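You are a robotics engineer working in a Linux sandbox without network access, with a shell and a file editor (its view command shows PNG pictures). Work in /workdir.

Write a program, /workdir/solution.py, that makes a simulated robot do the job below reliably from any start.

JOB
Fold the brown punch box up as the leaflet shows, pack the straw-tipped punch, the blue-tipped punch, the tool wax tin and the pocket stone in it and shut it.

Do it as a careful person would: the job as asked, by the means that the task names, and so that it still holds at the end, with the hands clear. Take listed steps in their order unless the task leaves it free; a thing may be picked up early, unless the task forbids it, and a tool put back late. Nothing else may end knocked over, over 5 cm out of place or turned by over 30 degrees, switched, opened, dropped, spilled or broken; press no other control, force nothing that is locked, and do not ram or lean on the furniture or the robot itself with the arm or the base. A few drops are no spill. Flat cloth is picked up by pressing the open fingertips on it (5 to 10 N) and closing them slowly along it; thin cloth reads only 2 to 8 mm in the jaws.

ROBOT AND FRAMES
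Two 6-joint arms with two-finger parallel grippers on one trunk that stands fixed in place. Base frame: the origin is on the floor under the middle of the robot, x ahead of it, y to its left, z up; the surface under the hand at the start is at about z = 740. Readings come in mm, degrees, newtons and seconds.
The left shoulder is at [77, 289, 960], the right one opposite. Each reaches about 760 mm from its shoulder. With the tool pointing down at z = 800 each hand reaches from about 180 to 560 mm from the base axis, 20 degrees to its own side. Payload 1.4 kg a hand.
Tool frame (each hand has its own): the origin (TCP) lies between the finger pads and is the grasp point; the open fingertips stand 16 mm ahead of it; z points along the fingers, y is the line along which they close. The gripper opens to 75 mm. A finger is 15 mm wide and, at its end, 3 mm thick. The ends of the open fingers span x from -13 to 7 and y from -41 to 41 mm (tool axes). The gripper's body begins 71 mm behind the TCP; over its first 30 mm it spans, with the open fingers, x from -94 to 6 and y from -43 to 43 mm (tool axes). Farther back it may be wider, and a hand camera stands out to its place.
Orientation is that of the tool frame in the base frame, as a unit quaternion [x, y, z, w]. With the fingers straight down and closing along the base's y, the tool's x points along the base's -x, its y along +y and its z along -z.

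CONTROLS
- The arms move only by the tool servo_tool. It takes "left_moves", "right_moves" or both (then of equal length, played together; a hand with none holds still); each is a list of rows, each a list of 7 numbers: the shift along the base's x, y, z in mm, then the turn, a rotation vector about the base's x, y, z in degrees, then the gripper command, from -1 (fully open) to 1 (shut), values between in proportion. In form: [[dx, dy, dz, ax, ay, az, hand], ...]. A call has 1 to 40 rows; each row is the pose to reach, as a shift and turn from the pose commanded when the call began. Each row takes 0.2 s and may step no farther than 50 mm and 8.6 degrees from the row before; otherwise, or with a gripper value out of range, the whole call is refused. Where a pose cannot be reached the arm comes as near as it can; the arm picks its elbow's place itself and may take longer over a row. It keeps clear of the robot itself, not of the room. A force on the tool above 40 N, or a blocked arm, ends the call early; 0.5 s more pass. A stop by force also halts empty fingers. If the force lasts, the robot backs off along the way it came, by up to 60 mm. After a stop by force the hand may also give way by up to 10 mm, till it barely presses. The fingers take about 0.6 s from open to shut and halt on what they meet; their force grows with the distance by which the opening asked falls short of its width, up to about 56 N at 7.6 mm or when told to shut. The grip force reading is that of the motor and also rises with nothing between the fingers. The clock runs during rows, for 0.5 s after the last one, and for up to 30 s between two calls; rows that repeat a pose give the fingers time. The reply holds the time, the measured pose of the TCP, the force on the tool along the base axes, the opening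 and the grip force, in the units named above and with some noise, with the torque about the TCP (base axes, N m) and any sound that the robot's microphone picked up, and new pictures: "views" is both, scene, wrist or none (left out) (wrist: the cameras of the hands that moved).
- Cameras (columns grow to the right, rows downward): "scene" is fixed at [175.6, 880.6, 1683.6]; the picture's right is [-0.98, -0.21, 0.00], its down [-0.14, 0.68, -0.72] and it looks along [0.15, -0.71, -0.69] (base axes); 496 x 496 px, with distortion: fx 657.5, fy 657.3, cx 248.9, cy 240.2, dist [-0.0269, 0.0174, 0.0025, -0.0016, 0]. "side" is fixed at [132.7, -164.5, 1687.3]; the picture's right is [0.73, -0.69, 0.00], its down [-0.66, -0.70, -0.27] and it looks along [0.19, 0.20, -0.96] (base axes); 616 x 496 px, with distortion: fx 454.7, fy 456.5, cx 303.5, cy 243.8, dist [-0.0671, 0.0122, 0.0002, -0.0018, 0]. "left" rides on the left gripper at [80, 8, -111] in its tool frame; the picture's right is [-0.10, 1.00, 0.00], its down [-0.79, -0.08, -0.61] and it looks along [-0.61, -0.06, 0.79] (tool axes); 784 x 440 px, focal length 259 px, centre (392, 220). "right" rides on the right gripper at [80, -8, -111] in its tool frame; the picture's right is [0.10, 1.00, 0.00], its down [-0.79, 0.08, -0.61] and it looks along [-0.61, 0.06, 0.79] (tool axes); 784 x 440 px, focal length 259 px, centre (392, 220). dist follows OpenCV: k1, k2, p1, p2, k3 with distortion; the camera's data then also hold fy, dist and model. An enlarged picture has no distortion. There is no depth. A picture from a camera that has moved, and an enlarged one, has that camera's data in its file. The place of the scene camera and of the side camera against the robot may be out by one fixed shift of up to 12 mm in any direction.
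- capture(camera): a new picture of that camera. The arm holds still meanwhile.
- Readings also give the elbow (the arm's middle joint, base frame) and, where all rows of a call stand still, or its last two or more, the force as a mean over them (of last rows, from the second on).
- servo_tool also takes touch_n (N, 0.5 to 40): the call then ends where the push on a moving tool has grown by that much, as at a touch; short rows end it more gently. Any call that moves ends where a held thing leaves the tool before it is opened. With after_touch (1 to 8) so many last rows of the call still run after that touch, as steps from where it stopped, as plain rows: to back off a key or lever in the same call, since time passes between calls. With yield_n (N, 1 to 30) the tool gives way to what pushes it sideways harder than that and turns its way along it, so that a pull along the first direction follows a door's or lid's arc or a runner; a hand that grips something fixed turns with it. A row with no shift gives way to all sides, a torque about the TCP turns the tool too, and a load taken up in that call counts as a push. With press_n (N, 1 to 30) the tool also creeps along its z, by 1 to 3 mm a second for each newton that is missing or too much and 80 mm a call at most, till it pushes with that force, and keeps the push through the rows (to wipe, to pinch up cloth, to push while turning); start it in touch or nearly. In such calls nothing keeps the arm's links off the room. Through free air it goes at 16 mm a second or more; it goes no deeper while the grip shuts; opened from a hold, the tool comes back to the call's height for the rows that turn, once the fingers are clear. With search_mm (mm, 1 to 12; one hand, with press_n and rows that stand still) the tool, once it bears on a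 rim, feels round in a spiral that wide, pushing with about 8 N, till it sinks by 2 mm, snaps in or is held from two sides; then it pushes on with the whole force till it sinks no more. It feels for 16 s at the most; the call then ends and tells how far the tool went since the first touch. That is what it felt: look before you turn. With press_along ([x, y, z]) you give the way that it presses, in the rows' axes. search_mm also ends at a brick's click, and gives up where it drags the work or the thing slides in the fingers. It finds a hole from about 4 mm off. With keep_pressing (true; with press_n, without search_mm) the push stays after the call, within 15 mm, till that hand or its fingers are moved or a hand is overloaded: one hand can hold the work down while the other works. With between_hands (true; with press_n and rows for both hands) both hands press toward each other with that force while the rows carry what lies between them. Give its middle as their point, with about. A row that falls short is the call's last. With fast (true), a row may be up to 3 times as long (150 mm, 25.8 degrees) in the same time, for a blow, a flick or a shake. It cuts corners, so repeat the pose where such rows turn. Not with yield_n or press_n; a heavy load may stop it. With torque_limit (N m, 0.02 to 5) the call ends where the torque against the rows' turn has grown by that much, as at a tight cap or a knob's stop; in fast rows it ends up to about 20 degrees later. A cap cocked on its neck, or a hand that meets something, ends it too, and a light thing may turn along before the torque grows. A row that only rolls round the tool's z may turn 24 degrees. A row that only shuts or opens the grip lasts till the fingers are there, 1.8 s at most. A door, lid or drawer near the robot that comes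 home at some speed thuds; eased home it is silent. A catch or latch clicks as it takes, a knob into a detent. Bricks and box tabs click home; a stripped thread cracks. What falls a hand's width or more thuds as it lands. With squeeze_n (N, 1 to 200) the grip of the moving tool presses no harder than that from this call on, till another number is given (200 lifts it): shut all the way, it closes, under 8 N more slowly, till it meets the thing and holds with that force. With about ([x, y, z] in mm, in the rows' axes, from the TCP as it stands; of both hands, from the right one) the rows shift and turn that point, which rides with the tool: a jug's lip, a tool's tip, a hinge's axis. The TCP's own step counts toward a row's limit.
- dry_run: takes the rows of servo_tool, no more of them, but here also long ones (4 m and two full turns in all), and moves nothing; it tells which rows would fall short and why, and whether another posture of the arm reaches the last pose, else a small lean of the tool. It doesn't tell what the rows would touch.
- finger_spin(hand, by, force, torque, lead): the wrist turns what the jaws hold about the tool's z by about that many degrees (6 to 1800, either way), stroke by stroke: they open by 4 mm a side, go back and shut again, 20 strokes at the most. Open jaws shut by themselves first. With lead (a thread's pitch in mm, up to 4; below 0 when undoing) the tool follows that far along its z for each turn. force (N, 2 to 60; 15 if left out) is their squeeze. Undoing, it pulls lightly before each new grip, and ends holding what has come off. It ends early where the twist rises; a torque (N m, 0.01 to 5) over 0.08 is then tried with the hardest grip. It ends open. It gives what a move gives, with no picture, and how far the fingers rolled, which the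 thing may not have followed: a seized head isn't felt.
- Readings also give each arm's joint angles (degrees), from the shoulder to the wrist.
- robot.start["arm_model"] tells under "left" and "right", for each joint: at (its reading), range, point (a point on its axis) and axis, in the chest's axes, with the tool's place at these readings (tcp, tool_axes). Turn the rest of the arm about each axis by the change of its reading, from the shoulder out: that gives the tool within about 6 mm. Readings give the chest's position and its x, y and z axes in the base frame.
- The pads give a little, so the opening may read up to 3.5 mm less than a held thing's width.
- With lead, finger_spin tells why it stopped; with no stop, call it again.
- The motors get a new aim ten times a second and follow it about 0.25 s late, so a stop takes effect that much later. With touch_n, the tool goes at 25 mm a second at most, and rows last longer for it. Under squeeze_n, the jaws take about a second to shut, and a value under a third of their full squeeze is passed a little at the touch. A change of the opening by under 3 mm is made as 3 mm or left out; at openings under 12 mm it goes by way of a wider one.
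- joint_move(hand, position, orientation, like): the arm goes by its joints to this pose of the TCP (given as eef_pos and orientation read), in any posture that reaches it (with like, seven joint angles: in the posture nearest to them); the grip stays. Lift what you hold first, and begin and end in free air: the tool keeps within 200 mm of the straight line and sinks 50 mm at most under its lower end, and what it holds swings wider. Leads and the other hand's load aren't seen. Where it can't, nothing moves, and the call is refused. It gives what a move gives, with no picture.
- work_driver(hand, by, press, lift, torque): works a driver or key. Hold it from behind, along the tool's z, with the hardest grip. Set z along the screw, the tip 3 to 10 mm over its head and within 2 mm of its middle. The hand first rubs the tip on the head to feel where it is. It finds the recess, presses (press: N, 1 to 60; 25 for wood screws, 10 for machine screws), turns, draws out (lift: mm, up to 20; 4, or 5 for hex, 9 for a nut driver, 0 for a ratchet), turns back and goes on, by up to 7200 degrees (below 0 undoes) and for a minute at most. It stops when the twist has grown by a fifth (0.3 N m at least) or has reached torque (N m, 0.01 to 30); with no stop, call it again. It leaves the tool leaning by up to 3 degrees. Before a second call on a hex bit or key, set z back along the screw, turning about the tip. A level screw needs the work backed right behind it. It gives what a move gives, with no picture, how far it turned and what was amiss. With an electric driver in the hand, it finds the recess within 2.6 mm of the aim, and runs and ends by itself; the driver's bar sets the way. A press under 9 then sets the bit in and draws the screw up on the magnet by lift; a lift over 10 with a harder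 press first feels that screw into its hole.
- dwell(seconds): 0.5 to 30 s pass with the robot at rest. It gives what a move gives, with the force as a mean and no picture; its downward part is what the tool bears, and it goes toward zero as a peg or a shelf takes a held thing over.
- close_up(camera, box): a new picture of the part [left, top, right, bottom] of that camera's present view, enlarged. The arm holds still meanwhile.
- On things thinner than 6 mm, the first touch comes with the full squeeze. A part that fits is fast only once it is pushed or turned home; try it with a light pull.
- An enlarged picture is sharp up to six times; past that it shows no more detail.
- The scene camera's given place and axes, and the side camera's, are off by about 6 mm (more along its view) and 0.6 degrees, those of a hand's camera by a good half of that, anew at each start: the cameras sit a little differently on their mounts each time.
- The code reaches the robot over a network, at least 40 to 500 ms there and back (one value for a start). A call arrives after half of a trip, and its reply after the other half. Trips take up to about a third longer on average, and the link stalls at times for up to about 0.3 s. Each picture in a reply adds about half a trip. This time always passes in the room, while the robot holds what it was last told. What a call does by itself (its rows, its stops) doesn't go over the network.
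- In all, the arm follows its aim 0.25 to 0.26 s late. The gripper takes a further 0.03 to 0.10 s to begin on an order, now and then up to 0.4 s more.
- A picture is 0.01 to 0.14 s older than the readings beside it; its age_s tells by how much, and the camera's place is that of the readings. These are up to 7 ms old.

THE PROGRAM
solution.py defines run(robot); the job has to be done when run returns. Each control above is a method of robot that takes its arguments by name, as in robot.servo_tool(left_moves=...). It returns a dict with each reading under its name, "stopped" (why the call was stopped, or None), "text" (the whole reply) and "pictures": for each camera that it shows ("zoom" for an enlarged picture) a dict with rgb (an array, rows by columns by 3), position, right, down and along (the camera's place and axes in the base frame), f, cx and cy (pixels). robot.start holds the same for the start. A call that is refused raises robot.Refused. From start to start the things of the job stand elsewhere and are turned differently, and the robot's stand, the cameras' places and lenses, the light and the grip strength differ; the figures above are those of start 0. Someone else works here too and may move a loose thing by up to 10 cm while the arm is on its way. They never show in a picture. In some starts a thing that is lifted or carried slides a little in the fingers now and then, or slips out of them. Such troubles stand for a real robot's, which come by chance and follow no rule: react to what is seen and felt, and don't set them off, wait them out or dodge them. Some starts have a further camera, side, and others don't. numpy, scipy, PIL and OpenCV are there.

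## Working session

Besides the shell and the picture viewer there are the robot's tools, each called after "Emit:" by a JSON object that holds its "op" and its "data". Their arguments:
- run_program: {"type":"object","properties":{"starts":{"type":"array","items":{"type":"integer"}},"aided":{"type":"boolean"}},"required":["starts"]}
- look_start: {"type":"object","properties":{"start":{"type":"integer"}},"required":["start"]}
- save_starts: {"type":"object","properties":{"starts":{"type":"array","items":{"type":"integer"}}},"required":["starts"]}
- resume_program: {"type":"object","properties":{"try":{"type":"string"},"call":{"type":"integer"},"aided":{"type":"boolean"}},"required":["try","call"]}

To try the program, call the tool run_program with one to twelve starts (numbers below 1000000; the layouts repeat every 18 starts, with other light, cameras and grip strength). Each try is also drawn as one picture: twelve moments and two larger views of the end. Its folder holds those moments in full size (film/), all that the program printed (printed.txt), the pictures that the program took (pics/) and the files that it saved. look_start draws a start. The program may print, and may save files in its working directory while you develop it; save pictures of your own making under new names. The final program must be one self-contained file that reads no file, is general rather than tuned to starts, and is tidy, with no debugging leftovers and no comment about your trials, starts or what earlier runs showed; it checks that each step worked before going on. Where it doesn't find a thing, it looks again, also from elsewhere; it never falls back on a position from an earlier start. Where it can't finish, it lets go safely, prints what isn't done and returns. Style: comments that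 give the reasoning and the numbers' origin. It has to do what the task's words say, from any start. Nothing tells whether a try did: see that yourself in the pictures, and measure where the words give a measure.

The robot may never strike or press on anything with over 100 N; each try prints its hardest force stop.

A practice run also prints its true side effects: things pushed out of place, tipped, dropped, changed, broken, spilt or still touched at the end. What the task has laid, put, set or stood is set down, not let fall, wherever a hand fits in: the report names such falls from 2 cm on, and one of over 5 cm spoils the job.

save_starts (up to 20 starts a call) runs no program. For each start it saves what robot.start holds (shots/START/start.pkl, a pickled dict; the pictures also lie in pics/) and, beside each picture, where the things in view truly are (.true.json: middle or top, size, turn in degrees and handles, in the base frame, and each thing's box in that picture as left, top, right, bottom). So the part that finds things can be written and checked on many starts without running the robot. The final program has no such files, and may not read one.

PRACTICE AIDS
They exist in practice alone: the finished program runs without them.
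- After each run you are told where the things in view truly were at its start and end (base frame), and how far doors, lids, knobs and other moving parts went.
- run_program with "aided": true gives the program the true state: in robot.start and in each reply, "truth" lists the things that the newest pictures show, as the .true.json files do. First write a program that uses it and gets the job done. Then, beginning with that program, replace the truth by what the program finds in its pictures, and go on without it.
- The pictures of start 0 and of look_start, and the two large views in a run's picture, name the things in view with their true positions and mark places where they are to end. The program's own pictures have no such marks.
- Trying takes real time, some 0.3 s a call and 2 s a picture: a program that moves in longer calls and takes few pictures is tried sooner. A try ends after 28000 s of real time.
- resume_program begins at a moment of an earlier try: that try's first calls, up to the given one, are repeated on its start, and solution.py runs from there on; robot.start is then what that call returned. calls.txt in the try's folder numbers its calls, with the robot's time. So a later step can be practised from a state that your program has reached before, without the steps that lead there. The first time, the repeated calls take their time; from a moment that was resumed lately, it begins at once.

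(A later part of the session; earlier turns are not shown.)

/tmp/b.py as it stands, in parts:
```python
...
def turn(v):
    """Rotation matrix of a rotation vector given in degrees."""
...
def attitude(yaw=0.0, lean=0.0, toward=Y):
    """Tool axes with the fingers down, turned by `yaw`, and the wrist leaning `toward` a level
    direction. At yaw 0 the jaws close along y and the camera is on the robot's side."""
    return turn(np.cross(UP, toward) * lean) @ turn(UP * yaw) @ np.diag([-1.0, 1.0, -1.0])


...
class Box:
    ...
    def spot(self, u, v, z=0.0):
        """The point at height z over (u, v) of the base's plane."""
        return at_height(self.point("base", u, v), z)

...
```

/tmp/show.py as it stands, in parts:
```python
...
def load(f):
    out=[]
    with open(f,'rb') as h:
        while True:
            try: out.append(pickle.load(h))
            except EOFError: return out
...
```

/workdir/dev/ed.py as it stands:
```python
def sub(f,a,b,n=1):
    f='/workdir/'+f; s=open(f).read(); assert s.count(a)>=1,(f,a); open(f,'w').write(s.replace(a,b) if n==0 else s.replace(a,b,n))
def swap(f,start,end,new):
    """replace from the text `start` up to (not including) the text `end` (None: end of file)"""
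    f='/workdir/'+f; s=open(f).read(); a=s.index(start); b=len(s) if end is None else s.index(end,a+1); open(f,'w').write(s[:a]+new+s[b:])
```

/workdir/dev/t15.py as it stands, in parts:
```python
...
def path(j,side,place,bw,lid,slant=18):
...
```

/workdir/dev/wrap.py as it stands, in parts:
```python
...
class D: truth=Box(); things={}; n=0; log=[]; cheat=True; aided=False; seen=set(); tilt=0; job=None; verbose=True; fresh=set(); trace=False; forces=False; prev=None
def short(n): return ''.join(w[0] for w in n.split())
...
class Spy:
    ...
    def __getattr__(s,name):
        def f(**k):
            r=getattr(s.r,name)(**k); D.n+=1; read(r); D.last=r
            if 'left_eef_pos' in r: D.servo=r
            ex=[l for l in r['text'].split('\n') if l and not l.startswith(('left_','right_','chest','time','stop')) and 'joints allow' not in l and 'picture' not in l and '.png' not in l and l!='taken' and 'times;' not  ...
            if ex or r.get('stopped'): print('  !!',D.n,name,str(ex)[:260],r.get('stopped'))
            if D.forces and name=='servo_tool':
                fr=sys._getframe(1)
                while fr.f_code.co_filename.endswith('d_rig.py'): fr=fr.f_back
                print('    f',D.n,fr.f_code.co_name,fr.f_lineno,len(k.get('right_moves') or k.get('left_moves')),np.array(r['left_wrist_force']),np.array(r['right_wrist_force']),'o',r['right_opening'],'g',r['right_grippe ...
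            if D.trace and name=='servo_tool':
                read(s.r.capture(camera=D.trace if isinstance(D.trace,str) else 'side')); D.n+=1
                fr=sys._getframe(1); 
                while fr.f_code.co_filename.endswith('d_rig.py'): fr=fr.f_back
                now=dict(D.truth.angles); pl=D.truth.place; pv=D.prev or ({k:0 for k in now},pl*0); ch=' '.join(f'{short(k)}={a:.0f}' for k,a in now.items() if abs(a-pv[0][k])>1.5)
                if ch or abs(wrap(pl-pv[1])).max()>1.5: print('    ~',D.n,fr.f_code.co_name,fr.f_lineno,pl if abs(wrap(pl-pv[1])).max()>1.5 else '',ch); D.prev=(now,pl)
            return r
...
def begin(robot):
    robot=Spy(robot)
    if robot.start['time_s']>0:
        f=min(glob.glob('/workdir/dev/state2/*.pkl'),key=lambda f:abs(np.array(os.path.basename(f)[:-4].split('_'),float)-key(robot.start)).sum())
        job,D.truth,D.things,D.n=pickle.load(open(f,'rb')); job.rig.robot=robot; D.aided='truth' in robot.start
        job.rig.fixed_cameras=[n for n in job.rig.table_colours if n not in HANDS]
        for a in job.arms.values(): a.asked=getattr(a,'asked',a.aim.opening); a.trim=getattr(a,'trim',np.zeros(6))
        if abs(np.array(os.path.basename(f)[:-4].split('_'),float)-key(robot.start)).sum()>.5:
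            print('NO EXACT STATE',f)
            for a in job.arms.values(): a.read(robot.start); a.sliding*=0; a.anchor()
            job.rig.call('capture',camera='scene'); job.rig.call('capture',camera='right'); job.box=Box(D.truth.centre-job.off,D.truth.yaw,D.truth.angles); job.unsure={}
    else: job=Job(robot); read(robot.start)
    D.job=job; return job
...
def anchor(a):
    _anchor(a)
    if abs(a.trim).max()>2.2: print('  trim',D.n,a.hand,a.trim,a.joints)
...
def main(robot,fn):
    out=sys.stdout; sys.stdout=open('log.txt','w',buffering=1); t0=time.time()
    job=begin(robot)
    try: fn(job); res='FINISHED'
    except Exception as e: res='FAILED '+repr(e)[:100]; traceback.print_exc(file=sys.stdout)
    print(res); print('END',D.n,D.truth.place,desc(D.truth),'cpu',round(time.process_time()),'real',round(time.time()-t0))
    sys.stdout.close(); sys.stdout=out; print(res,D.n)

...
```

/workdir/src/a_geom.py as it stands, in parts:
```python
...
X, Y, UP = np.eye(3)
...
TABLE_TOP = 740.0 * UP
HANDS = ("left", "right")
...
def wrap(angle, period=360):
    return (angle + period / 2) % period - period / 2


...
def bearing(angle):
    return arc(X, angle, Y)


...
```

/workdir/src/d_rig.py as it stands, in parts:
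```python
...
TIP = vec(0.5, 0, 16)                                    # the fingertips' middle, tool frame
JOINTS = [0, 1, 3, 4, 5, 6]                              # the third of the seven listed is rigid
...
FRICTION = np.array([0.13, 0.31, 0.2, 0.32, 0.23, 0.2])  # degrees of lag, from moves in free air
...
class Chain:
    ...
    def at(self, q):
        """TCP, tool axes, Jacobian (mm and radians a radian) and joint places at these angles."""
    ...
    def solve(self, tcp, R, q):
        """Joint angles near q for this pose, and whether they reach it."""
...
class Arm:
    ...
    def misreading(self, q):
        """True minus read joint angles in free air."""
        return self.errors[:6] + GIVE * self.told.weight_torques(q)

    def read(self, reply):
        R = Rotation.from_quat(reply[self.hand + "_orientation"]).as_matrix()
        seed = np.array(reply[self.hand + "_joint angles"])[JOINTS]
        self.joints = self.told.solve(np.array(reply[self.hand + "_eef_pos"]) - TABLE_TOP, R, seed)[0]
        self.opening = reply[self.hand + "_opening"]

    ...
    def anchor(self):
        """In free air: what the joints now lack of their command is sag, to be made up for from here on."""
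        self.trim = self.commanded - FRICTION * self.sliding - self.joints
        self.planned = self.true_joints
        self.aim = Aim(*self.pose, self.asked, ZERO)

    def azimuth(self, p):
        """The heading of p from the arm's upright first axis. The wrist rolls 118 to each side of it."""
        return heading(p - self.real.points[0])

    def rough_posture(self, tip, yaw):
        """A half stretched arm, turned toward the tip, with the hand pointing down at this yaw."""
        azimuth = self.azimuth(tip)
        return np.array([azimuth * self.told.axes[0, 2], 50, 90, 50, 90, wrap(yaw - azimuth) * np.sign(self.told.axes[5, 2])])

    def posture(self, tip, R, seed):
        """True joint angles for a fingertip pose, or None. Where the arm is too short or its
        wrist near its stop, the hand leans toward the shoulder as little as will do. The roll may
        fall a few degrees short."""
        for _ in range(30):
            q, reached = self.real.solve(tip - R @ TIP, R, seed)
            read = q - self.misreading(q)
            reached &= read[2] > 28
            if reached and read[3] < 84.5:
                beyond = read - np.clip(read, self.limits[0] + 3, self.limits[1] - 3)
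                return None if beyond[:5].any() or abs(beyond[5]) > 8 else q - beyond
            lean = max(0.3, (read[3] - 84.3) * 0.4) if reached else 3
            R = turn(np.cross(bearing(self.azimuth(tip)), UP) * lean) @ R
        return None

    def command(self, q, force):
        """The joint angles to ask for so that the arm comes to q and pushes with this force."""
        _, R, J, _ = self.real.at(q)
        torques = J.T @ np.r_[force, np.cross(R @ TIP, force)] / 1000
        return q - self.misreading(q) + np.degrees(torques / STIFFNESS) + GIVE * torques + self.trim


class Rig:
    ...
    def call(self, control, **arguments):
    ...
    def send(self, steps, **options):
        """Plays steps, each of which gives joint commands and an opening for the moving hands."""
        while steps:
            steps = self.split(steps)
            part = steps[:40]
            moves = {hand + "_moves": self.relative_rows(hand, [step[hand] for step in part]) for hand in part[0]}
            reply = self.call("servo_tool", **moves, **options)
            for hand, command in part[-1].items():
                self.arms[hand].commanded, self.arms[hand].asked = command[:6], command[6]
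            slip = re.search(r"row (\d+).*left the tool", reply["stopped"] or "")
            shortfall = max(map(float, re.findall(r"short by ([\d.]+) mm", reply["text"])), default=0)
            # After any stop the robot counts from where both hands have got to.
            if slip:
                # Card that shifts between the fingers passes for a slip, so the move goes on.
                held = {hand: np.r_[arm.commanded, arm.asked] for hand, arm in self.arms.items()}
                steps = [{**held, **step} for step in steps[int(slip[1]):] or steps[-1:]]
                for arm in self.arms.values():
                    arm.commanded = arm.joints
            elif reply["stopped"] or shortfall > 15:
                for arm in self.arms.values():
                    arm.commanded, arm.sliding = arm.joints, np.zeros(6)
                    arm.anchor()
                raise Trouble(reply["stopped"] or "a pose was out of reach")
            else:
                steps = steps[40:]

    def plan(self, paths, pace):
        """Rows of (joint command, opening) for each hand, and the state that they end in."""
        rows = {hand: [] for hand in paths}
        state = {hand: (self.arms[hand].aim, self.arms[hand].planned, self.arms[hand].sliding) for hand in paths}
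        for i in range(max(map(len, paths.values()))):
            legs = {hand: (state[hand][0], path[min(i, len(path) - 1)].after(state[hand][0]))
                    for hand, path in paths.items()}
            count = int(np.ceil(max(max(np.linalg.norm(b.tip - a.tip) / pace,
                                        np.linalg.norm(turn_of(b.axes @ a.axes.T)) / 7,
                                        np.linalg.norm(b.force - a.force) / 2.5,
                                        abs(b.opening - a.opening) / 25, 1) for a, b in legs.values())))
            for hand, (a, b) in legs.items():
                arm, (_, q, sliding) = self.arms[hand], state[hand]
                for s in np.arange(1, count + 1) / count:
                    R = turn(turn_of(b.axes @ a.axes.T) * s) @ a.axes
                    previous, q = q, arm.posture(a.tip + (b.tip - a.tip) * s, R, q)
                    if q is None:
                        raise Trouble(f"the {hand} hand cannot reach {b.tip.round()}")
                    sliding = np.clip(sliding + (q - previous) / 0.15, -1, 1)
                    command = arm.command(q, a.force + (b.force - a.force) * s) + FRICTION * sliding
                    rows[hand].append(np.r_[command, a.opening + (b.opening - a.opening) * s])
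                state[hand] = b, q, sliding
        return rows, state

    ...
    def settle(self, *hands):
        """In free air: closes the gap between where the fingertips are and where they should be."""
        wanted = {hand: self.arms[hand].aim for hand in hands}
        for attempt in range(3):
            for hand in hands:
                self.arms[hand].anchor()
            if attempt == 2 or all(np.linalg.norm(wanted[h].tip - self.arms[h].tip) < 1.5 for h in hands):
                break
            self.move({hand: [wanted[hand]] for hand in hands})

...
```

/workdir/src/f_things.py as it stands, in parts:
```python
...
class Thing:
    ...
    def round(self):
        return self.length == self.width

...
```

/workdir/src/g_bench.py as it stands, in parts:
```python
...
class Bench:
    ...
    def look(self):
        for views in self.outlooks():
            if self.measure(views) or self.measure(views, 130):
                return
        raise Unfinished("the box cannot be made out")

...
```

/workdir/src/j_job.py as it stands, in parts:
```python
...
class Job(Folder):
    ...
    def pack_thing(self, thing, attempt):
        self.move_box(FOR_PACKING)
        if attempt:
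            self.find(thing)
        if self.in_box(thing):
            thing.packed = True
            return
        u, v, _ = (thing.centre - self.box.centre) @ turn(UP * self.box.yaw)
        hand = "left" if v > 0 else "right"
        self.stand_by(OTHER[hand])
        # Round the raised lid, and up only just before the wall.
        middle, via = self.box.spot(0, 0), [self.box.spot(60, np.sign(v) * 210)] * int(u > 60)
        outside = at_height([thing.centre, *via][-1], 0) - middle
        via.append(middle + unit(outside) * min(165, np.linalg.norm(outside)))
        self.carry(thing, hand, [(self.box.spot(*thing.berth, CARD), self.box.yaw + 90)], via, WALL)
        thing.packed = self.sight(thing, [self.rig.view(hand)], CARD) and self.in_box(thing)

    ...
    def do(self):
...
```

Emit:
{"op": "resume_program", "data": {"try": "089_start41", "call": 576, "aided": true}}

```text
start 41: the program ran to its end; ended at 1375 s after 18 calls; force stops 2, the hardest at 40 N; side effects: none; picture: runs/090_start41/film.png
truly, at the start (base frame, mm): brown punch box middle [508.0, -148.0, 741.0], turned 55.0 degrees; straw-tipped punch middle [411.0, 84.0, 749.0], turned 12.0 degrees; brown punch box inside top [506.0, -147.0, 743.0], turned 55.0 degrees; blue-tipped punch middle [547.0, 95.0, 748.0], turned -145.0 degrees; tool wax tin middle [525.0, -419.0, 749.0], turned 170.0 degrees; pocket stone middle [440.0, -368.0, 748.0], turned 64.0 degrees; folded blue t-shirt middle [540.0, 458.0, 769.0], turned -89.0 degrees; folded blue t-shirt middle [536.0, 448.0, 749.0], turned -91.0 degrees; brown punch box right lid wing middle [418.0, 22.0, 741.0], turned to 0.0 degrees (shut 90.0, open 0.0)
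truly, at the end (base frame, mm): brown punch box middle [385.0, -59.0, 741.0], turned -61.0 degrees; straw-tipped punch middle [584.0, 212.0, 749.0], turned 88.0 degrees; brown punch box inside top [386.0, -58.0, 743.0], turned -61.0 degrees; blue-tipped punch middle [544.0, 232.0, 748.0], turned -87.0 degrees; tool wax tin middle [525.0, -419.0, 749.0], turned 170.0 degrees; pocket stone middle [439.0, -397.0, 748.0], turned -1.0 degrees; brown punch box left lid wing middle [467.0, 70.0, 821.0], turned to 89.0 degrees (shut 90.0, open 0.0); brown punch box lid flap middle [546.0, 31.0, 865.0], turned to 59.0 degrees (shut 90.0, open 0.0); brown punch box right front ear middle [355.0, -131.0, 764.0], turned to 89.6 degrees (shut 90.0, open 0.0); brown punch box wall top middle [331.0, -89.0, 787.0], turned to 82.5 degrees (shut 90.0, open 0.0); brown punch box right side middle [422.0, -126.0, 764.0], turned to 90.0 degrees (shut 90.0, open 0.0); brown punch box left back ear middle [411.0, 14.0, 764.0], turned to 95.2 degrees (shut 90.0, open 0.0); brown punch box left side middle [347.0, 7.0, 764.0], turned to 90.0 degrees (shut 90.0, open 0.0); brown punch box lid middle [511.0, 12.0, 807.0], turned to 6.6 degrees (shut 90.0, open 0.0); brown punch box front wall middle [329.0, -91.0, 764.0], turned to 89.4 degrees (shut 90.0, open 0.0); brown punch box inner wall middle [335.0, -87.0, 765.0], turned to 96.5 degrees (shut 90.0, open 0.0)
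truly, parts that move: brown punch box right lid wing turns from 90 (shut) to 0 (open) degrees: 0 at the start, -0.1 to 159.4 on the way, 90.2 at the end; brown punch box left back ear turns from 90 (shut) to 0 (open) degrees: 0 at the start, -69.3 to 167.2 on the way, 95.2 at the end; brown punch box left side turns from 90 (shut) to 0 (open) degrees: -0 at the start, -0.1 to 158 on the way, 90 at the end; brown punch box back wall turns from 90 (shut) to 0 (open) degrees: -0 at the start, -0.4 to 91 on the way, 35.5 at the end; brown punch box left lid wing turns from 90 (shut) to 0 (open) degrees: 0 at the start, -0.4 to 157.1 on the way, 89 at the end; brown punch box lid flap turns from 90 (shut) to 0 (open) degrees: 0 at the start, -16.2 to 110.8 on the way, 59 at the end; brown punch box lid turns from 90 (shut) to 0 (open) degrees: -0 at the start, -0.1 to 23.2 on the way, 6.6 at the end; brown punch box right back ear turns from 90 (shut) to 0 (open) degrees: 0 at the start, -74.2 to 159.8 on the way, 90.6 at the end
FINISHED 594
```

```bash
cd /workdir; cat runs/090*/log.txt | cut -c1-250
```

```text
left trim [-0.3 -0.7  3.3 -2.1 -1.2 -0.3] cmd-j [-0.4 -0.4  3.1 -2.1 -1.4 -0.5] [-3.9  1.  -9.7]
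  !! 577 dry_run ['every row is in reach'] None
every row is in reach
time_s: 1347.1
left_eef_pos: [410.7, 93.2, 940.8]
left_orientation: [-0.013, 0.999, -0.028, 0.035]
l 1347.1
left after [-0.  -0.1  0.3 -0.1 -0.  -0. ] [-0.3  0.4 -0.3]
time_s: 1348.4
left_eef_pos: [410.6, 93.1, 940.7]
left_orientation: [-0.012, 0.999, -0.028, 0.035]
l 1.300000000000182
left after [-0.   0.  -0.   0.   0.   0.1] [0.1 0.1 0.1]
left trim [ 0.  -0.3 -0.2  0.3 -0.1  0.2] [ 1.1 -0.1  4.3]
  trim 582 left [ 0.   0.  -0.2  2.2 -0.2  0.3] [17.3 43.2 46.9 82.  89.6 18.8]
  trim 583 left [ 0.  -0.1  0.2  4.1 -0.1  0. ] [17.3 43.6 46.6 82.1 89.4 19.2]
  trim 584 left [ 0.   0.3 -1.6  5.7 -0.2 -0.2] [17.3 43.  48.8 82.4 89.5 19.2]
left trim [ 0.   0.3 -1.6  5.7 -0.2 -0.2] [-20.    7.1   6.2]
left trim [ 0.1 -0.1 -0.2  0.1 -0.1  0.1] [-1.4  0.4  2.3]
right trim [-0.  -0.2 -0.1  0.1  0.1  0.2] cmd-j [ 0.1 -0.2 -0.2  0.   0.   0.1] [0.5 0.7 1.6]
  !! 588 dry_run ['every row is in reach'] None
every row is in reach
time_s: 1365.0
left_eef_pos: [361.6, 200.0, 995.1]
left_orientation: [-0.016, 0.999, -0.015, 0.033]
 1.7999999999999545
right after [ 0.  -0.  -0.1 -0.   0.   0. ] [0.4 0.1 0.4]
time_s: 1366.1
left_eef_pos: [361.6, 200.0, 995.1]
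left_orientation: [-0.016, 0.999, -0.015, 0.033]
 1.099999999999909
right after [-0.   0.1 -0.1  0.1 -0.   0.1] [-0.2 -0.  -0. ]
right trim [-0.1 -0.2  0.2 -0.2 -0.   0. ] [ 0.1  0.2 -0.8]
right trim [ 0.   0.1 -0.4  0.3 -0.2 -0.1] [ 1.7 -1.1 -0.7]
right trim [-0.1  0.3  0.  -0.2 -0.2 -0.1] [ 1.  -1.  -3.1]
FINISHED
END 594 [385. -59.  29.] fw=89 wt=82 iw=96 bw=36 l=7 f=59 ls=90 lfe=90 lbe=95 lw=89 rs=90 rfe=90 rbe=91 rw=90 cpu 1 real 12
```

```bash
cd /workdir; cat > solution.py <<'E'
import sys; sys.path[:0]=['/workdir/dev']
from wrap import *
D.cheat=False
def jm(job,h):
    a=job.arms[h]; tcp,R=a.told.at(a.joints)[:2]; q=a.joints
    r=job.rig.call('joint_move',hand=h,position=(tcp+TABLE_TOP).tolist(),orientation=Rotation.from_matrix(R).as_quat().tolist(),like=D.servo[h+'_joint angles'])
    a.commanded=q; a.sliding*=0; a.anchor(); print(h,'after',a.trim)
def f(job):
    rig=job.rig; rig.call('dwell',seconds=.5); jm(job,'left')
    a=job.arms['left']
    r=rig.call('servo_tool',left_moves=[[40*k,15*k,0,0,0,0,-1] for k in range(1,7)]); print(r['left_eef_pos'])
    r=rig.call('servo_tool',left_moves=[[0,0,0,0,0,0,-1]]); print(r['left_eef_pos'])
    r=rig.call('servo_tool',left_moves=[[-20*k,-7.5*k,0,0,0,0,-1] for k in range(1,13)]); print(r['left_eef_pos'])
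    jm(job,'left'); job.look()
    job.pin('left',8,0,28,16,14); print(job.arms['left'].force, job.arms['left'].joints)
    jm(job,'right'); print(job.arms['left'].force, job.arms['left'].joints)
    jm(job,'left'); print(job.arms['left'].force, job.arms['left'].joints,D.servo['left_wrist_force'])
def run(robot): main(robot,f)
E
```

```text
(no output)
```

Emit:
{"op": "resume_program", "data": {"try": "089_start41", "call": 576, "aided": true}}

```text
start 41: the program ran to its end; ended at 1375 s after 16 calls; force stops 0; side effects: punch box is still touched; picture: runs/091_start41/film.png
truly, at the start (base frame, mm): brown punch box middle [508.0, -148.0, 741.0], turned 55.0 degrees; straw-tipped punch middle [411.0, 84.0, 749.0], turned 12.0 degrees; brown punch box inside top [506.0, -147.0, 743.0], turned 55.0 degrees; blue-tipped punch middle [547.0, 95.0, 748.0], turned -145.0 degrees; tool wax tin middle [525.0, -419.0, 749.0], turned 170.0 degrees; pocket stone middle [440.0, -368.0, 748.0], turned 64.0 degrees; folded blue t-shirt middle [540.0, 458.0, 769.0], turned -89.0 degrees; folded blue t-shirt middle [536.0, 448.0, 749.0], turned -91.0 degrees; brown punch box right lid wing middle [418.0, 22.0, 741.0], turned to 0.0 degrees (shut 90.0, open 0.0)
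truly, at the end (base frame, mm): brown punch box middle [385.0, -59.0, 741.0], turned -61.0 degrees; straw-tipped punch middle [584.0, 212.0, 749.0], turned 88.0 degrees; brown punch box inside top [386.0, -59.0, 743.0], turned -61.0 degrees; blue-tipped punch middle [544.0, 232.0, 748.0], turned -87.0 degrees; tool wax tin middle [525.0, -419.0, 749.0], turned 170.0 degrees; pocket stone middle [439.0, -397.0, 748.0], turned -1.0 degrees; brown punch box left back ear middle [410.0, 14.0, 764.0], turned to 95.2 degrees (shut 90.0, open 0.0); brown punch box left side middle [347.0, 7.0, 764.0], turned to 90.0 degrees (shut 90.0, open 0.0); brown punch box inner wall middle [335.0, -88.0, 765.0], turned to 96.5 degrees (shut 90.0, open 0.0); brown punch box back wall middle [457.0, -19.0, 755.0], turned to 35.6 degrees (shut 90.0, open 0.0); brown punch box front wall middle [329.0, -91.0, 764.0], turned to 89.4 degrees (shut 90.0, open 0.0); brown punch box wall top middle [331.0, -89.0, 787.0], turned to 82.5 degrees (shut 90.0, open 0.0); brown punch box right back ear middle [462.0, -74.0, 764.0], turned to 90.6 degrees (shut 90.0, open 0.0); brown punch box right side middle [422.0, -126.0, 764.0], turned to 90.0 degrees (shut 90.0, open 0.0); brown punch box lid middle [511.0, 11.0, 807.0], turned to 6.6 degrees (shut 90.0, open 0.0); brown punch box left lid wing middle [467.0, 70.0, 821.0], turned to 89.0 degrees (shut 90.0, open 0.0)
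truly, parts that move: brown punch box right lid wing turns from 90 (shut) to 0 (open) degrees: 0 at the start, 0 to 90.2 on the way, 90.2 at the end; brown punch box left lid wing turns from 90 (shut) to 0 (open) degrees: 89 at the start, 89 to 89 on the way, 89 at the end; brown punch box lid flap turns from 90 (shut) to 0 (open) degrees: 59 at the start, 59 to 59 on the way, 59 at the end; brown punch box right side turns from 90 (shut) to 0 (open) degrees: 90 at the start, 90 to 90 on the way, 90 at the end; brown punch box lid turns from 90 (shut) to 0 (open) degrees: 6.6 at the start, 6.6 to 6.6 on the way, 6.6 at the end; brown punch box left back ear turns from 90 (shut) to 0 (open) degrees: 95.2 at the start, 95.2 to 95.2 on the way, 95.2 at the end; brown punch box wall top turns from 90 (shut) to 0 (open) degrees: 82.5 at the start, 82.5 to 82.5 on the way, 82.5 at the end; brown punch box left side turns from 90 (shut) to 0 (open) degrees: 90 at the start, 90 to 90 on the way, 90 at the end
FINISHED 592
```

```bash
cd /workdir; cat runs/091*/log.txt | cut -c1-350
```

```text
left after [-0.   0.   0.   0.  -0.1 -0. ]
  !! 579 servo_tool ['left hand out of reach, approached as far as the arm can: row 2 (row 2: joint 4 at its end (1 is at the shoulder); short by 8.0 mm and 0.0 degrees)'] None
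[513.7, 111.0, 942.2]
[522.3, 108.0, 945.6]
[243.7, 30.2, 941.0]
left after [ 0.2  0.   0.  -0.1  0.3  0.1]
  585 f/look ok n601 0.86 d[-6.2  6.3  1.3] 
  589 pin/glance ok n258 0.97 d[-7.3  5.8  1.5] 
[ -0.    0.4 -15.7] [ 40.   43.3 104.5   0.8  76.3  41.7]
right after [ 0.  0. -0.  0. -0.  0.]
[ -0.    0.4 -15.7] [ 40.   43.3 104.4   0.8  76.3  41.7]
left after [ 0.   0.6  0.1  0.4  0.4 -0.1]
[0. 0. 0.] [ 40.   42.7 104.3   0.4  75.8  41.9] [0.0, 0.5, 0.5]
FINISHED
END 592 [385. -59.  29.] fw=89 wt=82 iw=96 bw=36 l=7 f=59 ls=90 lfe=90 lbe=95 lw=89 rs=90 rfe=90 rbe=91 rw=90 cpu 1 real 16
```

```bash
cd /workdir; cat > /tmp/t.py <<'E'
import sys,pickle,glob; sys.path[:0]=['/workdir/src']
from j_job import *
np.set_printoptions(suppress=True,linewidth=200,precision=1)
f=[f for f in glob.glob('dev/state2/1345.5*')][0]
job=pickle.load(open(f,'rb'))[0]; a=job.arms['left']
q=np.array([17.3,43,48.8,82.4,89.5,19.2]); print(a.misreading(q), q+a.misreading(q))
for s in (400,430,450,470,490,510):
  for z in (3,70):
    tip=a.real.points[0]*[1,1,0]+vec(s,0,z); out=[]
    for lean in (0,12,24):
        R=attitude(0,-lean,X) if 0 else turn(-Y*lean)@attitude(0)
        q,ok=a.real.solve(tip-R@TIP,R,a.rough_posture(tip,0)); out.append((ok,q[2:4].round()))
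    print(s,z,out)
E
python3 /tmp/t.py; grep -h 'trim' runs/089_start{36,38,39,40,42,43,44}/log.txt | cut -c1-120 | head -30; grep -h '!!' runs/089_start{36,38,39,40,42,43,44}/log.txt | cut -c1-200 | grep -v click | sed 's/!! [0-9]*//; s/row [0-9]*/row N/' | sort | uniq -c
```

```text
[-0.7  0.5  0.1  4.5  0.7 -2.5] [16.6 43.5 48.9 86.9 90.2 16.7]
400 3 [(np.True_, array([82., 47.])), (np.True_, array([101.,  27.])), (np.True_, array([117.,   6.]))]
400 70 [(np.True_, array([77., 58.])), (np.True_, array([96., 39.])), (np.True_, array([113.,  20.]))]
430 3 [(np.True_, array([69., 53.])), (np.True_, array([91., 31.])), (np.True_, array([109.,  10.]))]
430 70 [(np.True_, array([64., 64.])), (np.True_, array([86., 43.])), (np.True_, array([104.,  23.]))]
450 3 [(np.True_, array([59., 58.])), (np.True_, array([84., 35.])), (np.True_, array([103.,  13.]))]
450 70 [(np.True_, array([52., 70.])), (np.True_, array([79., 46.])), (np.True_, array([98., 25.]))]
470 3 [(np.True_, array([45., 65.])), (np.True_, array([75., 39.])), (np.True_, array([96., 16.]))]
470 70 [(np.True_, array([35., 78.])), (np.True_, array([70., 50.])), (np.True_, array([92., 28.]))]
490 3 [(np.True_, array([14., 81.])), (np.True_, array([66., 43.])), (np.True_, array([89., 19.]))]
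490 70 [(np.False_, array([12., 91.])), (np.True_, array([60., 55.])), (np.True_, array([85., 31.]))]
510 3 [(np.False_, array([12., 82.])), (np.True_, array([55., 49.])), (np.True_, array([82., 23.]))]
510 70 [(np.False_, array([12., 88.])), (np.True_, array([47., 60.])), (np.True_, array([77., 34.]))]
  trim 467 left [ 0.1  0.3 -2.5  1.6  0.3  0.1] [ 43.8  68.7  33.4  75.4  88.9 -13.5]
  trim 497 left [-0.1  0.2 -2.2  1.4  0.3  0. ] [ 47.9  70.5  30.8  76.   87.4 -12.5]
  trim 470 left [ 0.1  1.1 -3.6  2.2 -0.1  0.1] [ -7.4  65.8  39.8  74.5  89.3 -13.9]
```

```bash
cd /workdir; cat src/a_geom.py src/b_box.py src/f_things.py; cat dev/ed.py dev/snap.sh
```

```text
import re
from functools import partial
from itertools import product

import cv2
import numpy as np
from scipy.linalg import block_diag
from scipy.spatial.transform import Rotation

# ----------------------------------------------------------------------------------------------
# Geometry. Lengths are in mm, angles in degrees, forces in N. Positions are in the base frame,
# except that heights count from the table top.
# ----------------------------------------------------------------------------------------------
X, Y, UP = np.eye(3)
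ZERO = np.zeros(3)
TABLE_TOP = 740.0 * UP
HANDS = ("left", "right")
OTHER = {"left": "right", "right": "left"}
OWN_SIDE = {"left": Y, "right": -Y}


class Trouble(Exception):
    """A step did not go as planned; the caller frees the hands, looks and tries again."""


def vec(x, y, z=0.0):
    return np.array([x, y, z], float)


def unit(v):
    return v / np.maximum(np.linalg.norm(v, axis=-1, keepdims=True), 1e-9)


def wrap(angle, period=360):
    return (angle + period / 2) % period - period / 2


def heading(v):
    return np.degrees(np.arctan2(v[1], v[0]))


def arc(start, angle, toward=UP):
    """The direction that lies `angle` from `start` on the way to the perpendicular `toward`."""
    return start * np.cos(np.radians(angle)) + toward * np.sin(np.radians(angle))


def bearing(angle):
    return arc(X, angle, Y)


def at_height(p, z):
    return vec(p[0], p[1], z)


def crossing(v):
    """The matrix that takes the cross product of v with what it is applied to."""
    return np.array([[0, -v[2], v[1]], [v[2], 0, -v[0]], [-v[1], v[0], 0]])


def turn(v):
    """Rotation matrix of a rotation vector given in degrees."""
    angle = np.sqrt(v @ v)
    if angle < 1e-9:
        return np.eye(3)
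    k = crossing(v) / angle
    return np.eye(3) + np.sin(np.radians(angle)) * k + (1 - np.cos(np.radians(angle))) * k @ k


def turn_of(R):
    return Rotation.from_matrix(R).as_rotvec(degrees=True)


def attitude(yaw=0.0, lean=0.0, toward=Y):
    """Tool axes with the fingers down, turned by `yaw`, and the wrist leaning `toward` a level
    direction. At yaw 0 the jaws close along y and the camera is on the robot's side."""
    return turn(np.cross(UP, toward) * lean) @ turn(UP * yaw) @ np.diag([-1.0, 1.0, -1.0])


def facing(out, lean=0.0):
    """The attitude whose jaws close along `out`, with the wrist leaning that way."""
    return attitude(wrap(heading(out) - 90, 180), lean, out)


from a_geom import *
# ----------------------------------------------------------------------------------------------
# The box. Flat coordinates (u, v) start in the middle of the base, u toward the lid and v to the
# left; w is the distance from the card's middle plane toward the inside. The outlines were
# measured in enlarged pictures of the flat blank.
# ----------------------------------------------------------------------------------------------
CARD = 3.0
WALL = 48.0


def mirrored(points):
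    return [(u, -v) for u, v in points]


def both_halves(points):
    return points + mirrored(points[::-1])


def blank_panels():
    """name: (parent, a point of the crease, direction from the crease into the panel, outline).
    Each outline begins and ends on the panel's own crease."""
    panels = {
        "base": (None, (0, 0), (1, 0), both_halves([(-64, 76.5), (64.3, 76.5)])),
        "front wall": ("base", (-64, 0), (-1, 0), both_halves([(-64, 76.4), (-69, 77.6), (-109.1, 77.6)])),
        "wall top": ("front wall", (-109.1, 0), (-1, 0), both_halves([(-109.1, 73.5), (-115.8, 73.5)])),
        "inner wall": ("wall top", (-115.8, 0), (-1, 0), both_halves(
            [(-115.8, 73.5), (-157, 70.4), (-157, 59.4), (-160, 57.7), (-160, 26.4), (-157, 24.7)])),
        "back wall": ("base", (64.3, 0), (1, 0), both_halves([(64.3, 76.3), (109.4, 76.3)])),
        "lid": ("back wall", (109.4, 0), (1, 0), both_halves([(109.4, 72.3), (227.9, 72.3)])),
        "flap": ("lid", (227.9, 0), (1, 0), both_halves([(227.9, 67), (264, 55.5)])),
    }
    side = [(-60.5, 76.5), (-60.5, 120.9), (61, 120.9), (61, 76.5)]
    front_ear = [(-60.5, 79.4), (-117.8, 79.4), (-117.8, 109), (-98, 119.2), (-60.5, 119.2)]
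    back_ear = [(61, 79.4), (113.6, 79.4), (113.6, 109.3), (94.5, 119.2), (61, 119.2)]
    wing = [(116, 72.3), (117.5, 79), (122.5, 86.5), (131, 94), (143, 101.5), (156.5, 108.4),
            (207, 108.4), (220.5, 72.3)]
    for name, sign, flip in (("left", 1, list), ("right", -1, mirrored)):
        panels[name + " side"] = ("base", (0, sign * 76.5), (0, sign), flip(side))
        panels[name + " front ear"] = (name + " side", (-60.5, sign * 99), (-1, 0), flip(front_ear))
        panels[name + " back ear"] = (name + " side", (61, sign * 99), (1, 0), flip(back_ear))
        panels[name + " wing"] = ("lid", (170, sign * 71.8), (0, sign), flip(wing))
    return panels


PANELS = blank_panels()
NAMES = list(PANELS)
SLOTS = [[(-58.7, a), (-54, a), (-54, b), (-58.7, b)] for a, b in ((23.5, 60.2), (-60.2, -23.5))]
# The creases that are fixed once the tabs sit in their slots.
LOCKED = {"front wall": 89.5, "wall top": 84, "inner wall": 95, "left side": 90, "right side": 90,
          "left front ear": 90, "right front ear": 90}


def lineage(name):
    return [] if name is None else [name] + lineage(PANELS[name][0])


# CARRIES[i, j]: panel i moves when the crease of panel j is bent.
CARRIES = np.array([[other in lineage(name) for other in NAMES] for name in NAMES])
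RASTER_ORIGIN = np.array([170.0, 130.0])


def panel_raster():
    """The panel's number at each point of the flat blank (2 px a mm), and -1 off the card."""
    raster = np.full((520, 880), -1, np.int16)
    for k, name in enumerate(NAMES):
        corners = (np.array(PANELS[name][3]) + RASTER_ORIGIN) * 2
        cv2.fillPoly(raster, [np.round(corners).astype(np.int32)], k)
    return raster


RASTER = panel_raster()


def panel_under(uv):
    px = np.clip(np.round((uv + RASTER_ORIGIN) * 2), 0, [879, 519]).astype(int)
    return RASTER[px[..., 1], px[..., 0]]


def edge_points(spacing=3.5):
    """Points along every panel's edges: panel, place, outward direction, and whether the edge is
    a cut, which shows the dark flutes, or a crease."""
    rows = []
    outlines = [(k, PANELS[name][3], 1) for k, name in enumerate(NAMES)] + [(0, slot, -1) for slot in SLOTS]
    for k, outline, sign in outlines:
        corners = np.array(outline, float)
        sign *= np.sign(cv2.contourArea(corners.astype(np.float32), oriented=True))
        for a, b in zip(corners, np.roll(corners, -1, 0)):
            length = np.linalg.norm(b - a)
            if length < 7:
                continue
            along = (b - a) / length
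            out = sign * np.array([along[1], -along[0]])
            for s in np.linspace(3, length - 3, max(1, int(length / spacing) - 1)):
                p = a + along * s
                rows.append((k, *p, 0, *out, 0, panel_under(p + out) in (-1, k)))
    rows = np.array(rows, float)
    return rows[:, 0].astype(int), rows[:, 1:4], rows[:, 4:7], rows[:, 7] > 0


EDGE_PANEL, EDGE_PLACE, EDGE_OUT, EDGE_CUT = edge_points()


class Box:
    """Where the box lies and how far each crease is bent (0 is flat, 90 is folded)."""

    def __init__(self, centre=ZERO, yaw=0.0, angles=None):
        self.centre = at_height(centre, CARD / 2)
        self.yaw = yaw
        self.angles = dict(angles or dict.fromkeys(NAMES, 0.0))

    def bent(self, angles):
        return Box(self.centre, self.yaw, {**self.angles, **angles})

    def frame(self, name):
        parent, crease, into, _ = PANELS[name]
        if parent is None:
            return turn(UP * self.yaw), self.centre
        R, t = self.frame(parent)
        bend = turn(vec(into[1], -into[0]) * self.angles[name])
        return R @ bend, t + R @ (vec(*crease) - bend @ vec(*crease))

    def frames(self):
        R, t = zip(*map(self.frame, NAMES))
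        return np.array(R), np.array(t)

    def point(self, name, u, v, w=0.0):
        R, t = self.frame(name)
        return R @ vec(u, v, w) + t

    def spot(self, u, v, z=0.0):
        """The point at height z over (u, v) of the base's plane."""
        return at_height(self.point("base", u, v), z)

    def outlines(self):
        return [np.array([vec(*corner) for corner in PANELS[name][3]]) @ R.T + t for name, R, t in zip(NAMES, *self.frames())]

    def placed(self, x, y, yaw):
        return Box(vec(x, y), yaw, self.angles)

    def inward(self, name):
        """The direction in which a push folds this panel further."""
        return self.frame(name)[0][:, 2]

    def crease(self, name):
        """The middle of a panel's crease, and the way the panel would point if it were flat."""
        parent, crease, into, _ = PANELS[name]
        R, t = self.frame(parent)
        return R @ vec(*crease) + t, R @ vec(*into)

    @property
    def place(self):
        return np.r_[self.centre[:2], self.yaw]

    @property
    def rear(self):
        return bearing(self.yaw)


from e_cal import *
# ----------------------------------------------------------------------------------------------
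# The things to pack, in the order of the job. Each is found by a colour of its own (the whole
# thing, or a punch's 25 mm tip) and checked against its outline, with table or card around it.
# ----------------------------------------------------------------------------------------------
class Thing:
    def __init__(self, name, size, colour, berth, tipped=False):
        self.name, self.colour, self.tipped = name, colour, tipped
        self.length, self.width, self.height = size
        self.berth = berth
        self.centre, self.yaw = ZERO, 0.0
        self.packed = False

    @property
    def round(self):
        return self.length == self.width

    def outline(self, margin=0.0, count=24):
        """Points around the thing at half its height, about its middle; a punch points along x."""
        ring = np.array([bearing(a) for a in np.arange(count) * 360 / count])
        if not self.round:
            ring /= abs(ring).max(1, keepdims=True)
        return ring * vec(self.length / 2 + margin, self.width / 2 + margin)

    def footprint(self, margin=0.0):
        return self.centre + self.outline(margin) @ turn(UP * self.yaw).T

    def pattern(self):
        """(colour, points where it should show) for each part of the thing and its surroundings."""
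        inside = np.vstack([self.outline(-3), self.outline(-3) * 0.6])
        if not self.tipped:
            return [(self.colour, inside), ("wood", self.outline(12))]
        tip = np.array([(self.length / 2 - back, y, 0) for back in (8, 12, 16) for y in (-1.5, 1.5)])
        return [(self.colour, tip), ("steel", inside[inside[:, 0] < self.length / 2 - 30]), ("wood", self.outline(12))]


def things_to_pack():
    """Sizes as measured in the pictures. The berths (u, v) leave room for a finger at each side."""
    return [Thing("straw-tipped punch", (116, 19, 19), "straw", (38, 0), tipped=True),
            Thing("blue-tipped punch", (95, 17, 17), "blue", (14, 0), tipped=True),
            Thing("tool wax tin", (45, 45, 18), "green", (-23, 38)),
            Thing("pocket stone", (60, 22, 16), "red", (-28, -24))]


def colour_map(view, colour):
    red, warm = view.red, view.warm
    mask = {
        "straw": lambda: (warm > 0.3) & (warm > 2.2 * red) & (view.shade > -1.2),
        "blue": lambda: warm < -0.62,
        "green": lambda: (red < -0.25) & (red - warm < 0.12),
        "red": lambda: (red > 0.24) & (warm < 1.4 * red) & (view.shade > -1.5),
        "steel": lambda: (warm < -0.17) & (warm > -0.62),
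        "wood": lambda: (abs(warm - 0.08) < 0.28) & (abs(red - 0.05) < 0.15) & (view.shade > -1.3),
    }[colour]().astype(np.uint8)
    # The white lettering on the tin counts as the tin.
    return cv2.morphologyEx(mask, cv2.MORPH_CLOSE, disc(4 if colour == "green" else 1)).astype(np.float32)


def spot_thing(view, thing, floor=0.0):
    """The thing's best place in a view: (merit, centre, yaw). The merit is the match, from 0 to 1,
    less what is asked of it. Other things in the room match by under 0.6; the nearer to the
    thing's last known place, the less will do."""
    height = floor + thing.height / 2
    plane = np.dstack([*np.meshgrid(np.arange(130, 790, 2.0), np.arange(-560, 520, 2.0)), np.full((540, 330), height)])
    pattern = [(colour_map(view, colour), points) for colour, points in thing.pattern()]
    patches = (lookup(pattern[0][0], view.project(plane)) > 0.5).astype(np.uint8)
    _, _, stats, middles = cv2.connectedComponentsWithStats(patches)
    area = 200 if thing.tipped else thing.length * thing.width
    anchor = pattern[0][1].mean(0)
    guesses = [(plane[0, 0] + vec(*middle * 2) - turn(UP * yaw) @ anchor, yaw, 0)
               for size, middle in zip(stats[1:, 4] * 4, middles[1:]) if 0.2 * area < size < 4 * area
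               for yaw in ((0,) if thing.round else range(0, 360, 5))]
    # A punch that lies as expected need not show its tip, which its own shank may hide.
    guesses += [(at_height(thing.centre, height), thing.yaw + swing, 0.55 * thing.tipped) for swing in (-8, -4, 0, 4, 8)]
    shifts = np.array([(x, y, 0) for x in range(-6, 7, 3) for y in range(-6, 7, 3)])
    best = (0.0, None, 0.0)
    for guess, yaw, granted in guesses:
        centres, R = guess + shifts, turn(UP * yaw)
        own, *rest = (lookup(image, view.project(centres[:, None] + points @ R.T)).mean(1) for image, points in pattern)
        merits = np.maximum(own, granted) * np.prod(rest, 0)
        merits -= np.interp(np.linalg.norm(guess - thing.centre), [20, 40, 120, 200], [0.3, 0.45, 0.5, 0.68])
        if merits.max() > best[0]:
            best = (merits.max(), centres[merits.argmax()], yaw)
    if best[1] is None:
        return best

    # The silhouette's middle and long axis give the exact place.
    merit, centre, yaw = best
    solid = np.max([image for image, _ in pattern[:-1]], 0)
    grid = np.array([(x, y, 0.0) for x in np.arange(-thing.length / 2 - 8, thing.length / 2 + 8.1)
                     for y in np.arange(-thing.width / 2 - 8, thing.width / 2 + 8.1)])
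    for _ in range(2):
        R = turn(UP * yaw)
        points = grid[lookup(solid, view.project(centre + grid @ R.T)) > 0.5]
        middle = points.mean(0)
        axis = np.linalg.eigh(np.cov(points[:, :2].T))[1][:, 1]
        if thing.tipped:
            middle[0] = np.percentile(points[:, 0], [0.5, 99.7]).mean()
        centre, yaw = centre + R @ middle, yaw + (0 if thing.round else wrap(heading(axis), 180))
    return merit, centre, yaw


def sub(f,a,b,n=1):
    f='/workdir/'+f; s=open(f).read(); assert s.count(a)>=1,(f,a); open(f,'w').write(s.replace(a,b) if n==0 else s.replace(a,b,n))
def swap(f,start,end,new):
    """replace from the text `start` up to (not including) the text `end` (None: end of file)"""
    f='/workdir/'+f; s=open(f).read(); a=s.index(start); b=len(s) if end is None else s.index(end,a+1); open(f,'w').write(s[:a]+new+s[b:])
#!/bin/bash
# freezes src + harness, and writes a stub that runs the whole job; $1 = extra python line
d=/workdir/dev/snaps/$(date +%H%M%S); mkdir -p $d; cp /workdir/src/*.py /workdir/dev/wrap.py $d
cat > /workdir/solution.py <<F
import sys; sys.path[:0]=['$d']
from wrap import *
$1
def run(robot): main(robot, ${2:-lambda job: job.do()})
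F
```

```bash
cd /workdir; cat > /tmp/e.py <<'E'
import sys; sys.path[:0]=['/workdir/dev']
from ed import *
f='src/d_rig.py'
swap(f,'    def posture(self','    def command(self','''    def posture(self, tip, R, seed):
        """True joint angles for a fingertip pose, or None. A nearly straight elbow and a wrist at
        its stop (87 degrees) both give false forces, so there the hand leans toward the shoulder
        as little as will do. The roll may fall a few degrees short."""
        for _ in range(40):
            q, reached = self.real.solve(tip - R @ TIP, R, seed)
            # The robot keeps the read angles within range, and the stops keep the true ones.
            low, high = np.sort([q, q - self.misreading(q)], 0)
            lacking = max(0.15 * (38 - low[2]), 0.4 * (high[3] - 84)) if reached else 3
            if lacking < 0:
                beyond = np.maximum(high - self.limits[1] + 3, 0) + np.minimum(low - self.limits[0] - 3, 0)
                return None if beyond[:5].any() or abs(beyond[5]) > 10 else q - beyond
            R = turn(np.cross(bearing(self.azimuth(tip)), UP) * (lacking + 0.15)) @ R
        return None

''')
sub(f,'''        seed = np.array(reply[self.hand + "_joint angles"])[JOINTS]
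        self.joints = self.told.solve(np.array(reply[self.hand + "_eef_pos"]) - TABLE_TOP, R, seed)[0]
''','''        self.listed_joints = reply[self.hand + "_joint angles"]
        tcp = np.array(reply[self.hand + "_eef_pos"]) - TABLE_TOP
        self.joints = self.told.solve(tcp, R, np.array(self.listed_joints)[JOINTS])[0]
''')
sub(f,'''        self.trim = self.commanded - FRICTION * self.sliding - self.joints
''','''        self.trim = np.clip(self.commanded - FRICTION * self.sliding - self.joints, -3, 3)
''')
sub(f,'''            elif reply["stopped"] or shortfall > 15:
                for arm in self.arms.values():
                    arm.commanded, arm.sliding = arm.joints, np.zeros(6)
                    arm.anchor()
                raise''','''            elif reply["stopped"] or shortfall > 6:
                for hand in HANDS:
                    self.take_stock(hand)
                raise''')
sub(f,'''    def plan(self, paths''','''    def take_stock(self, hand):
        """Rows count from the robot's last aim, which a stop leaves up to 10 mm in doubt. A joint
        move to where the hand already is sets that aim anew."""
        arm = self.arms[hand]
        arm.commanded, arm.sliding = arm.joints, np.zeros(6)
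        tcp, R = arm.told.at(arm.joints)[:2]
        with suppress(Trouble):
            self.call("joint_move", hand=hand, position=(tcp + TABLE_TOP).tolist(),
                      orientation=Rotation.from_matrix(R).as_quat().tolist(), like=arm.listed_joints)
        arm.anchor()

    def plan(self, paths''')
sub(f,'''                self.arms[hand].anchor()
            if attempt == 2''','''                self.arms[hand].anchor()
                if attempt == 0 and abs(self.arms[hand].trim).max() > 2:
                    self.take_stock(hand)
            if attempt == 2''')
sub('src/a_geom.py','import re\n','import re\nfrom contextlib import suppress\n')
f='src/j_job.py'
sub(f,'''        # Round the raised lid, and up only just before the wall.
        middle, via = self.box.spot(0, 0), [self.box.spot(60, np.sign(v) * 210)] * int(u > 60)
''','''        # The gripper's rail passes wide of the raised lid, and the hand goes up only just before the wall.
        wide = np.sign(v) * max(abs(v), 215)
        middle, via = self.box.spot(0, 0), [self.box.spot(u, wide), self.box.spot(60, np.sign(v) * 215)] * int(u > 60)
''')
sub('dev/wrap.py',"a.trim=getattr(a,'trim',np.zeros(6))","a.trim=getattr(a,'trim',np.zeros(6)); a.listed_joints=robot.start[a.hand+'_joint angles']")
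sub('dev/wrap.py',"            if ex or r.get('stopped')","            if name=='joint_move': print('  JM',D.n,k['hand'])\n            if ex or r.get('stopped')")
E
python3 /tmp/e.py; cat dev/t11.py; cat dev/dry.py
```

```text
from t1 import *
from j_job import *
import flat
class FR:
    def __init__(s,st): s.start=st
for s in range(18):
    S=pickle.load(open(f'shots/{s}/start.pkl','rb')); T=truth(s); job=Job(FR(S)); R,t=flat.boxpose(T); job.box=Box(t,heading(R[:,0])); TT={t['name']:t for t in T}
    for th in job.things: th.centre=np.array(TT[th.name]['centre'])-TABLE_TOP; th.yaw=TT[th.name]['yaw']
    job.off_table=~((TABLE_GRID[...,0]>260)&(TABLE_GRID[...,1]>-375)&(TABLE_GRID[...,1]<(305 if s==5 else 350))&(TABLE_GRID[...,0]<(607 if s==6 else 640)))
    o=f'{s} legs {len(job.drag_route())-1}'; t0=time.time()
    for th in sorted(job.things,key=lambda t:-t.centre[0]):
        hand='left' if th.centre[1]>0 else 'right'
        if not touches(job.in_use(),th.footprint()): o+=f' | {th.name[:3]} stays'
        else:
          try:
            a,e,p=job.choose_grasp(th,hand,job.parking_places(th,hand)); o+=f' | {th.name[:3]} {np.degrees(np.arccos(-a[2,2])):.0f} {p[0]:.0f},{p[1]:.0f},{heading(e[:,1])-90:.0f}'; th.centre=p; th.yaw=heading(e[:,1])-90
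          except Trouble as e: o+=f' | {th.name[:3]} NO {len(job.parking_places(th,hand))}'
    job.box=Box().placed(*FOR_PACKING); o+=' ||'
    for th in job.things:
        try: a,e,p=job.choose_grasp(th,'left' if th.centre[1]>0 else 'right',[(job.box.spot(*th.berth,3),job.box.yaw+90)]); o+=f' {np.degrees(np.arccos(-a[2,2])):.0f},{wrap(heading(e[:,1])-90):.0f}'
        except Trouble: o+=' NO'
    print(o,round(time.time()-t0,1))
"""Offline reach check of all the steps, with every saved calibration."""
import sys,glob,pickle,os,collections; sys.path[:0]=['/workdir/src']
from j_job import *
import d_rig
np.set_printoptions(suppress=True,linewidth=200,precision=0)
def jobs():
    seen={}
    for f in sorted(glob.glob('/workdir/dev/state2/*.pkl'),key=os.path.getmtime):
        j=pickle.load(open(f,'rb'))[0]; seen.setdefault(tuple(j.arms['left'].errors.round(3)),f)
    return list(seen.values())
STAT=collections.defaultdict(lambda:[99,'',0,999,0]); FAIL=collections.Counter()
def where():
    fr=sys._getframe(2); names=[]
    while fr:
        if fr.f_code.co_filename.endswith(('i_fold.py','j_job.py')) : return f'{fr.f_code.co_name}:{fr.f_lineno}'
        fr=fr.f_back
    return 'look'
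def move(self,paths,pace=30,hold=1):
    w=where()
    try: rows,state=self.plan(paths,max(pace,20))
    except Trouble as t: FAIL[w]+=1; raise
    for h in paths:
        a=self.arms[h]; q=np.array(rows[h])[:,:6]; m=np.minimum(q-a.limits[0],a.limits[1]-q).min(0); m[3]=99; s=STAT[w+' '+h[0]]
        if m.min()<s[0]: s[0]=m.min(); s[1]=f'J{m.argmin()+1}'
        a.aim,a.planned,a.sliding=state[h]
        R=a.real.at(a.planned)[1]; s[2]=max(s[2],np.linalg.norm(turn_of(R@a.aim.axes.T)))
        for qq in q[::2]:
            tcp,R=a.real.at(qq+a.misreading(qq))[:2]; s[3]=min(s[3],(tcp+HAND_CORNERS@R.T)[:,0].min())
        s[4]=max(s[4],abs(np.diff(q,axis=0)).max() if len(q)>1 else 0)
def patch():
    Rig.move=move; Rig.settle=lambda s,*h:None; Rig.call=lambda s,*a,**k:None
    def jaws(s,h,o,squeeze=200,rows=4): s.arms[h].aim.opening=o; s.arms[h].opening=9; return 5
    Rig.jaws=jaws; Arm.pose=property(lambda a:(a.aim.tip,a.aim.axes)); Arm.force=property(lambda a:ZERO)
    Bench.glance=lambda s,h:None
    def look(s): s.rig.travel({h:s.watch_aim(h) for h in HANDS},s.clearance); s.unsure={}
    Bench.look=look
    def mb(s,place): s.box=s.box.placed(*(np.array(place)+RNG.uniform(-1,1,3)*(12,12,4)))
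    Folder.move_box=mb
    _slide=Bench.slide
    def slide(s,h,*p): _slide(s,h,*p[:-1],np.array(p[-1])+RNG.uniform(-1,1,3)*(6,6,2))
    Bench.slide=slide
RNG=np.random.default_rng(0)
def steps(j):
    def lock(): j.rig.clicks=2; j.lock_front(0); j.box=j.box.bent(LOCKED)
    def back(): j.raise_back(0); j.box=j.box.bent({'back wall':RNG.uniform(36,46),'lid':RNG.uniform(2,10)})
    return [lambda:j.raise_side('right',0),lambda:j.raise_side('left',0),lambda:j.fold_ears('back',0),lambda:j.fold_ears('front',0),lambda:j.square_sides(0),lock,back,lambda:j.fold_wing('left',0),lambda:j.fold_wing('right',0),lambda:j.fold_flap(0),lambda:j.shut_lid(0)]
if __name__=='__main__':
    patch(); F=jobs(); n=0
    for f in F*int(sys.argv[1]):
        j=pickle.load(open(f,'rb'))[0]; j.box=Box(vec(330,0)); j.rig.clicks=0; n+=1
        for s in steps(j):
            try: j.look(); s()
            except Trouble as t: pass
    print(n,dict(FAIL))
    for k,s in STAT.items():
        if s[0]<8 or s[2]>6 or s[3]<190 or s[4]>15: print(k,f'margin {s[0]:.0f} {s[1]} lean {s[2]:.0f} xmin {s[3]:.0f} jump {s[4]:.0f}')
```

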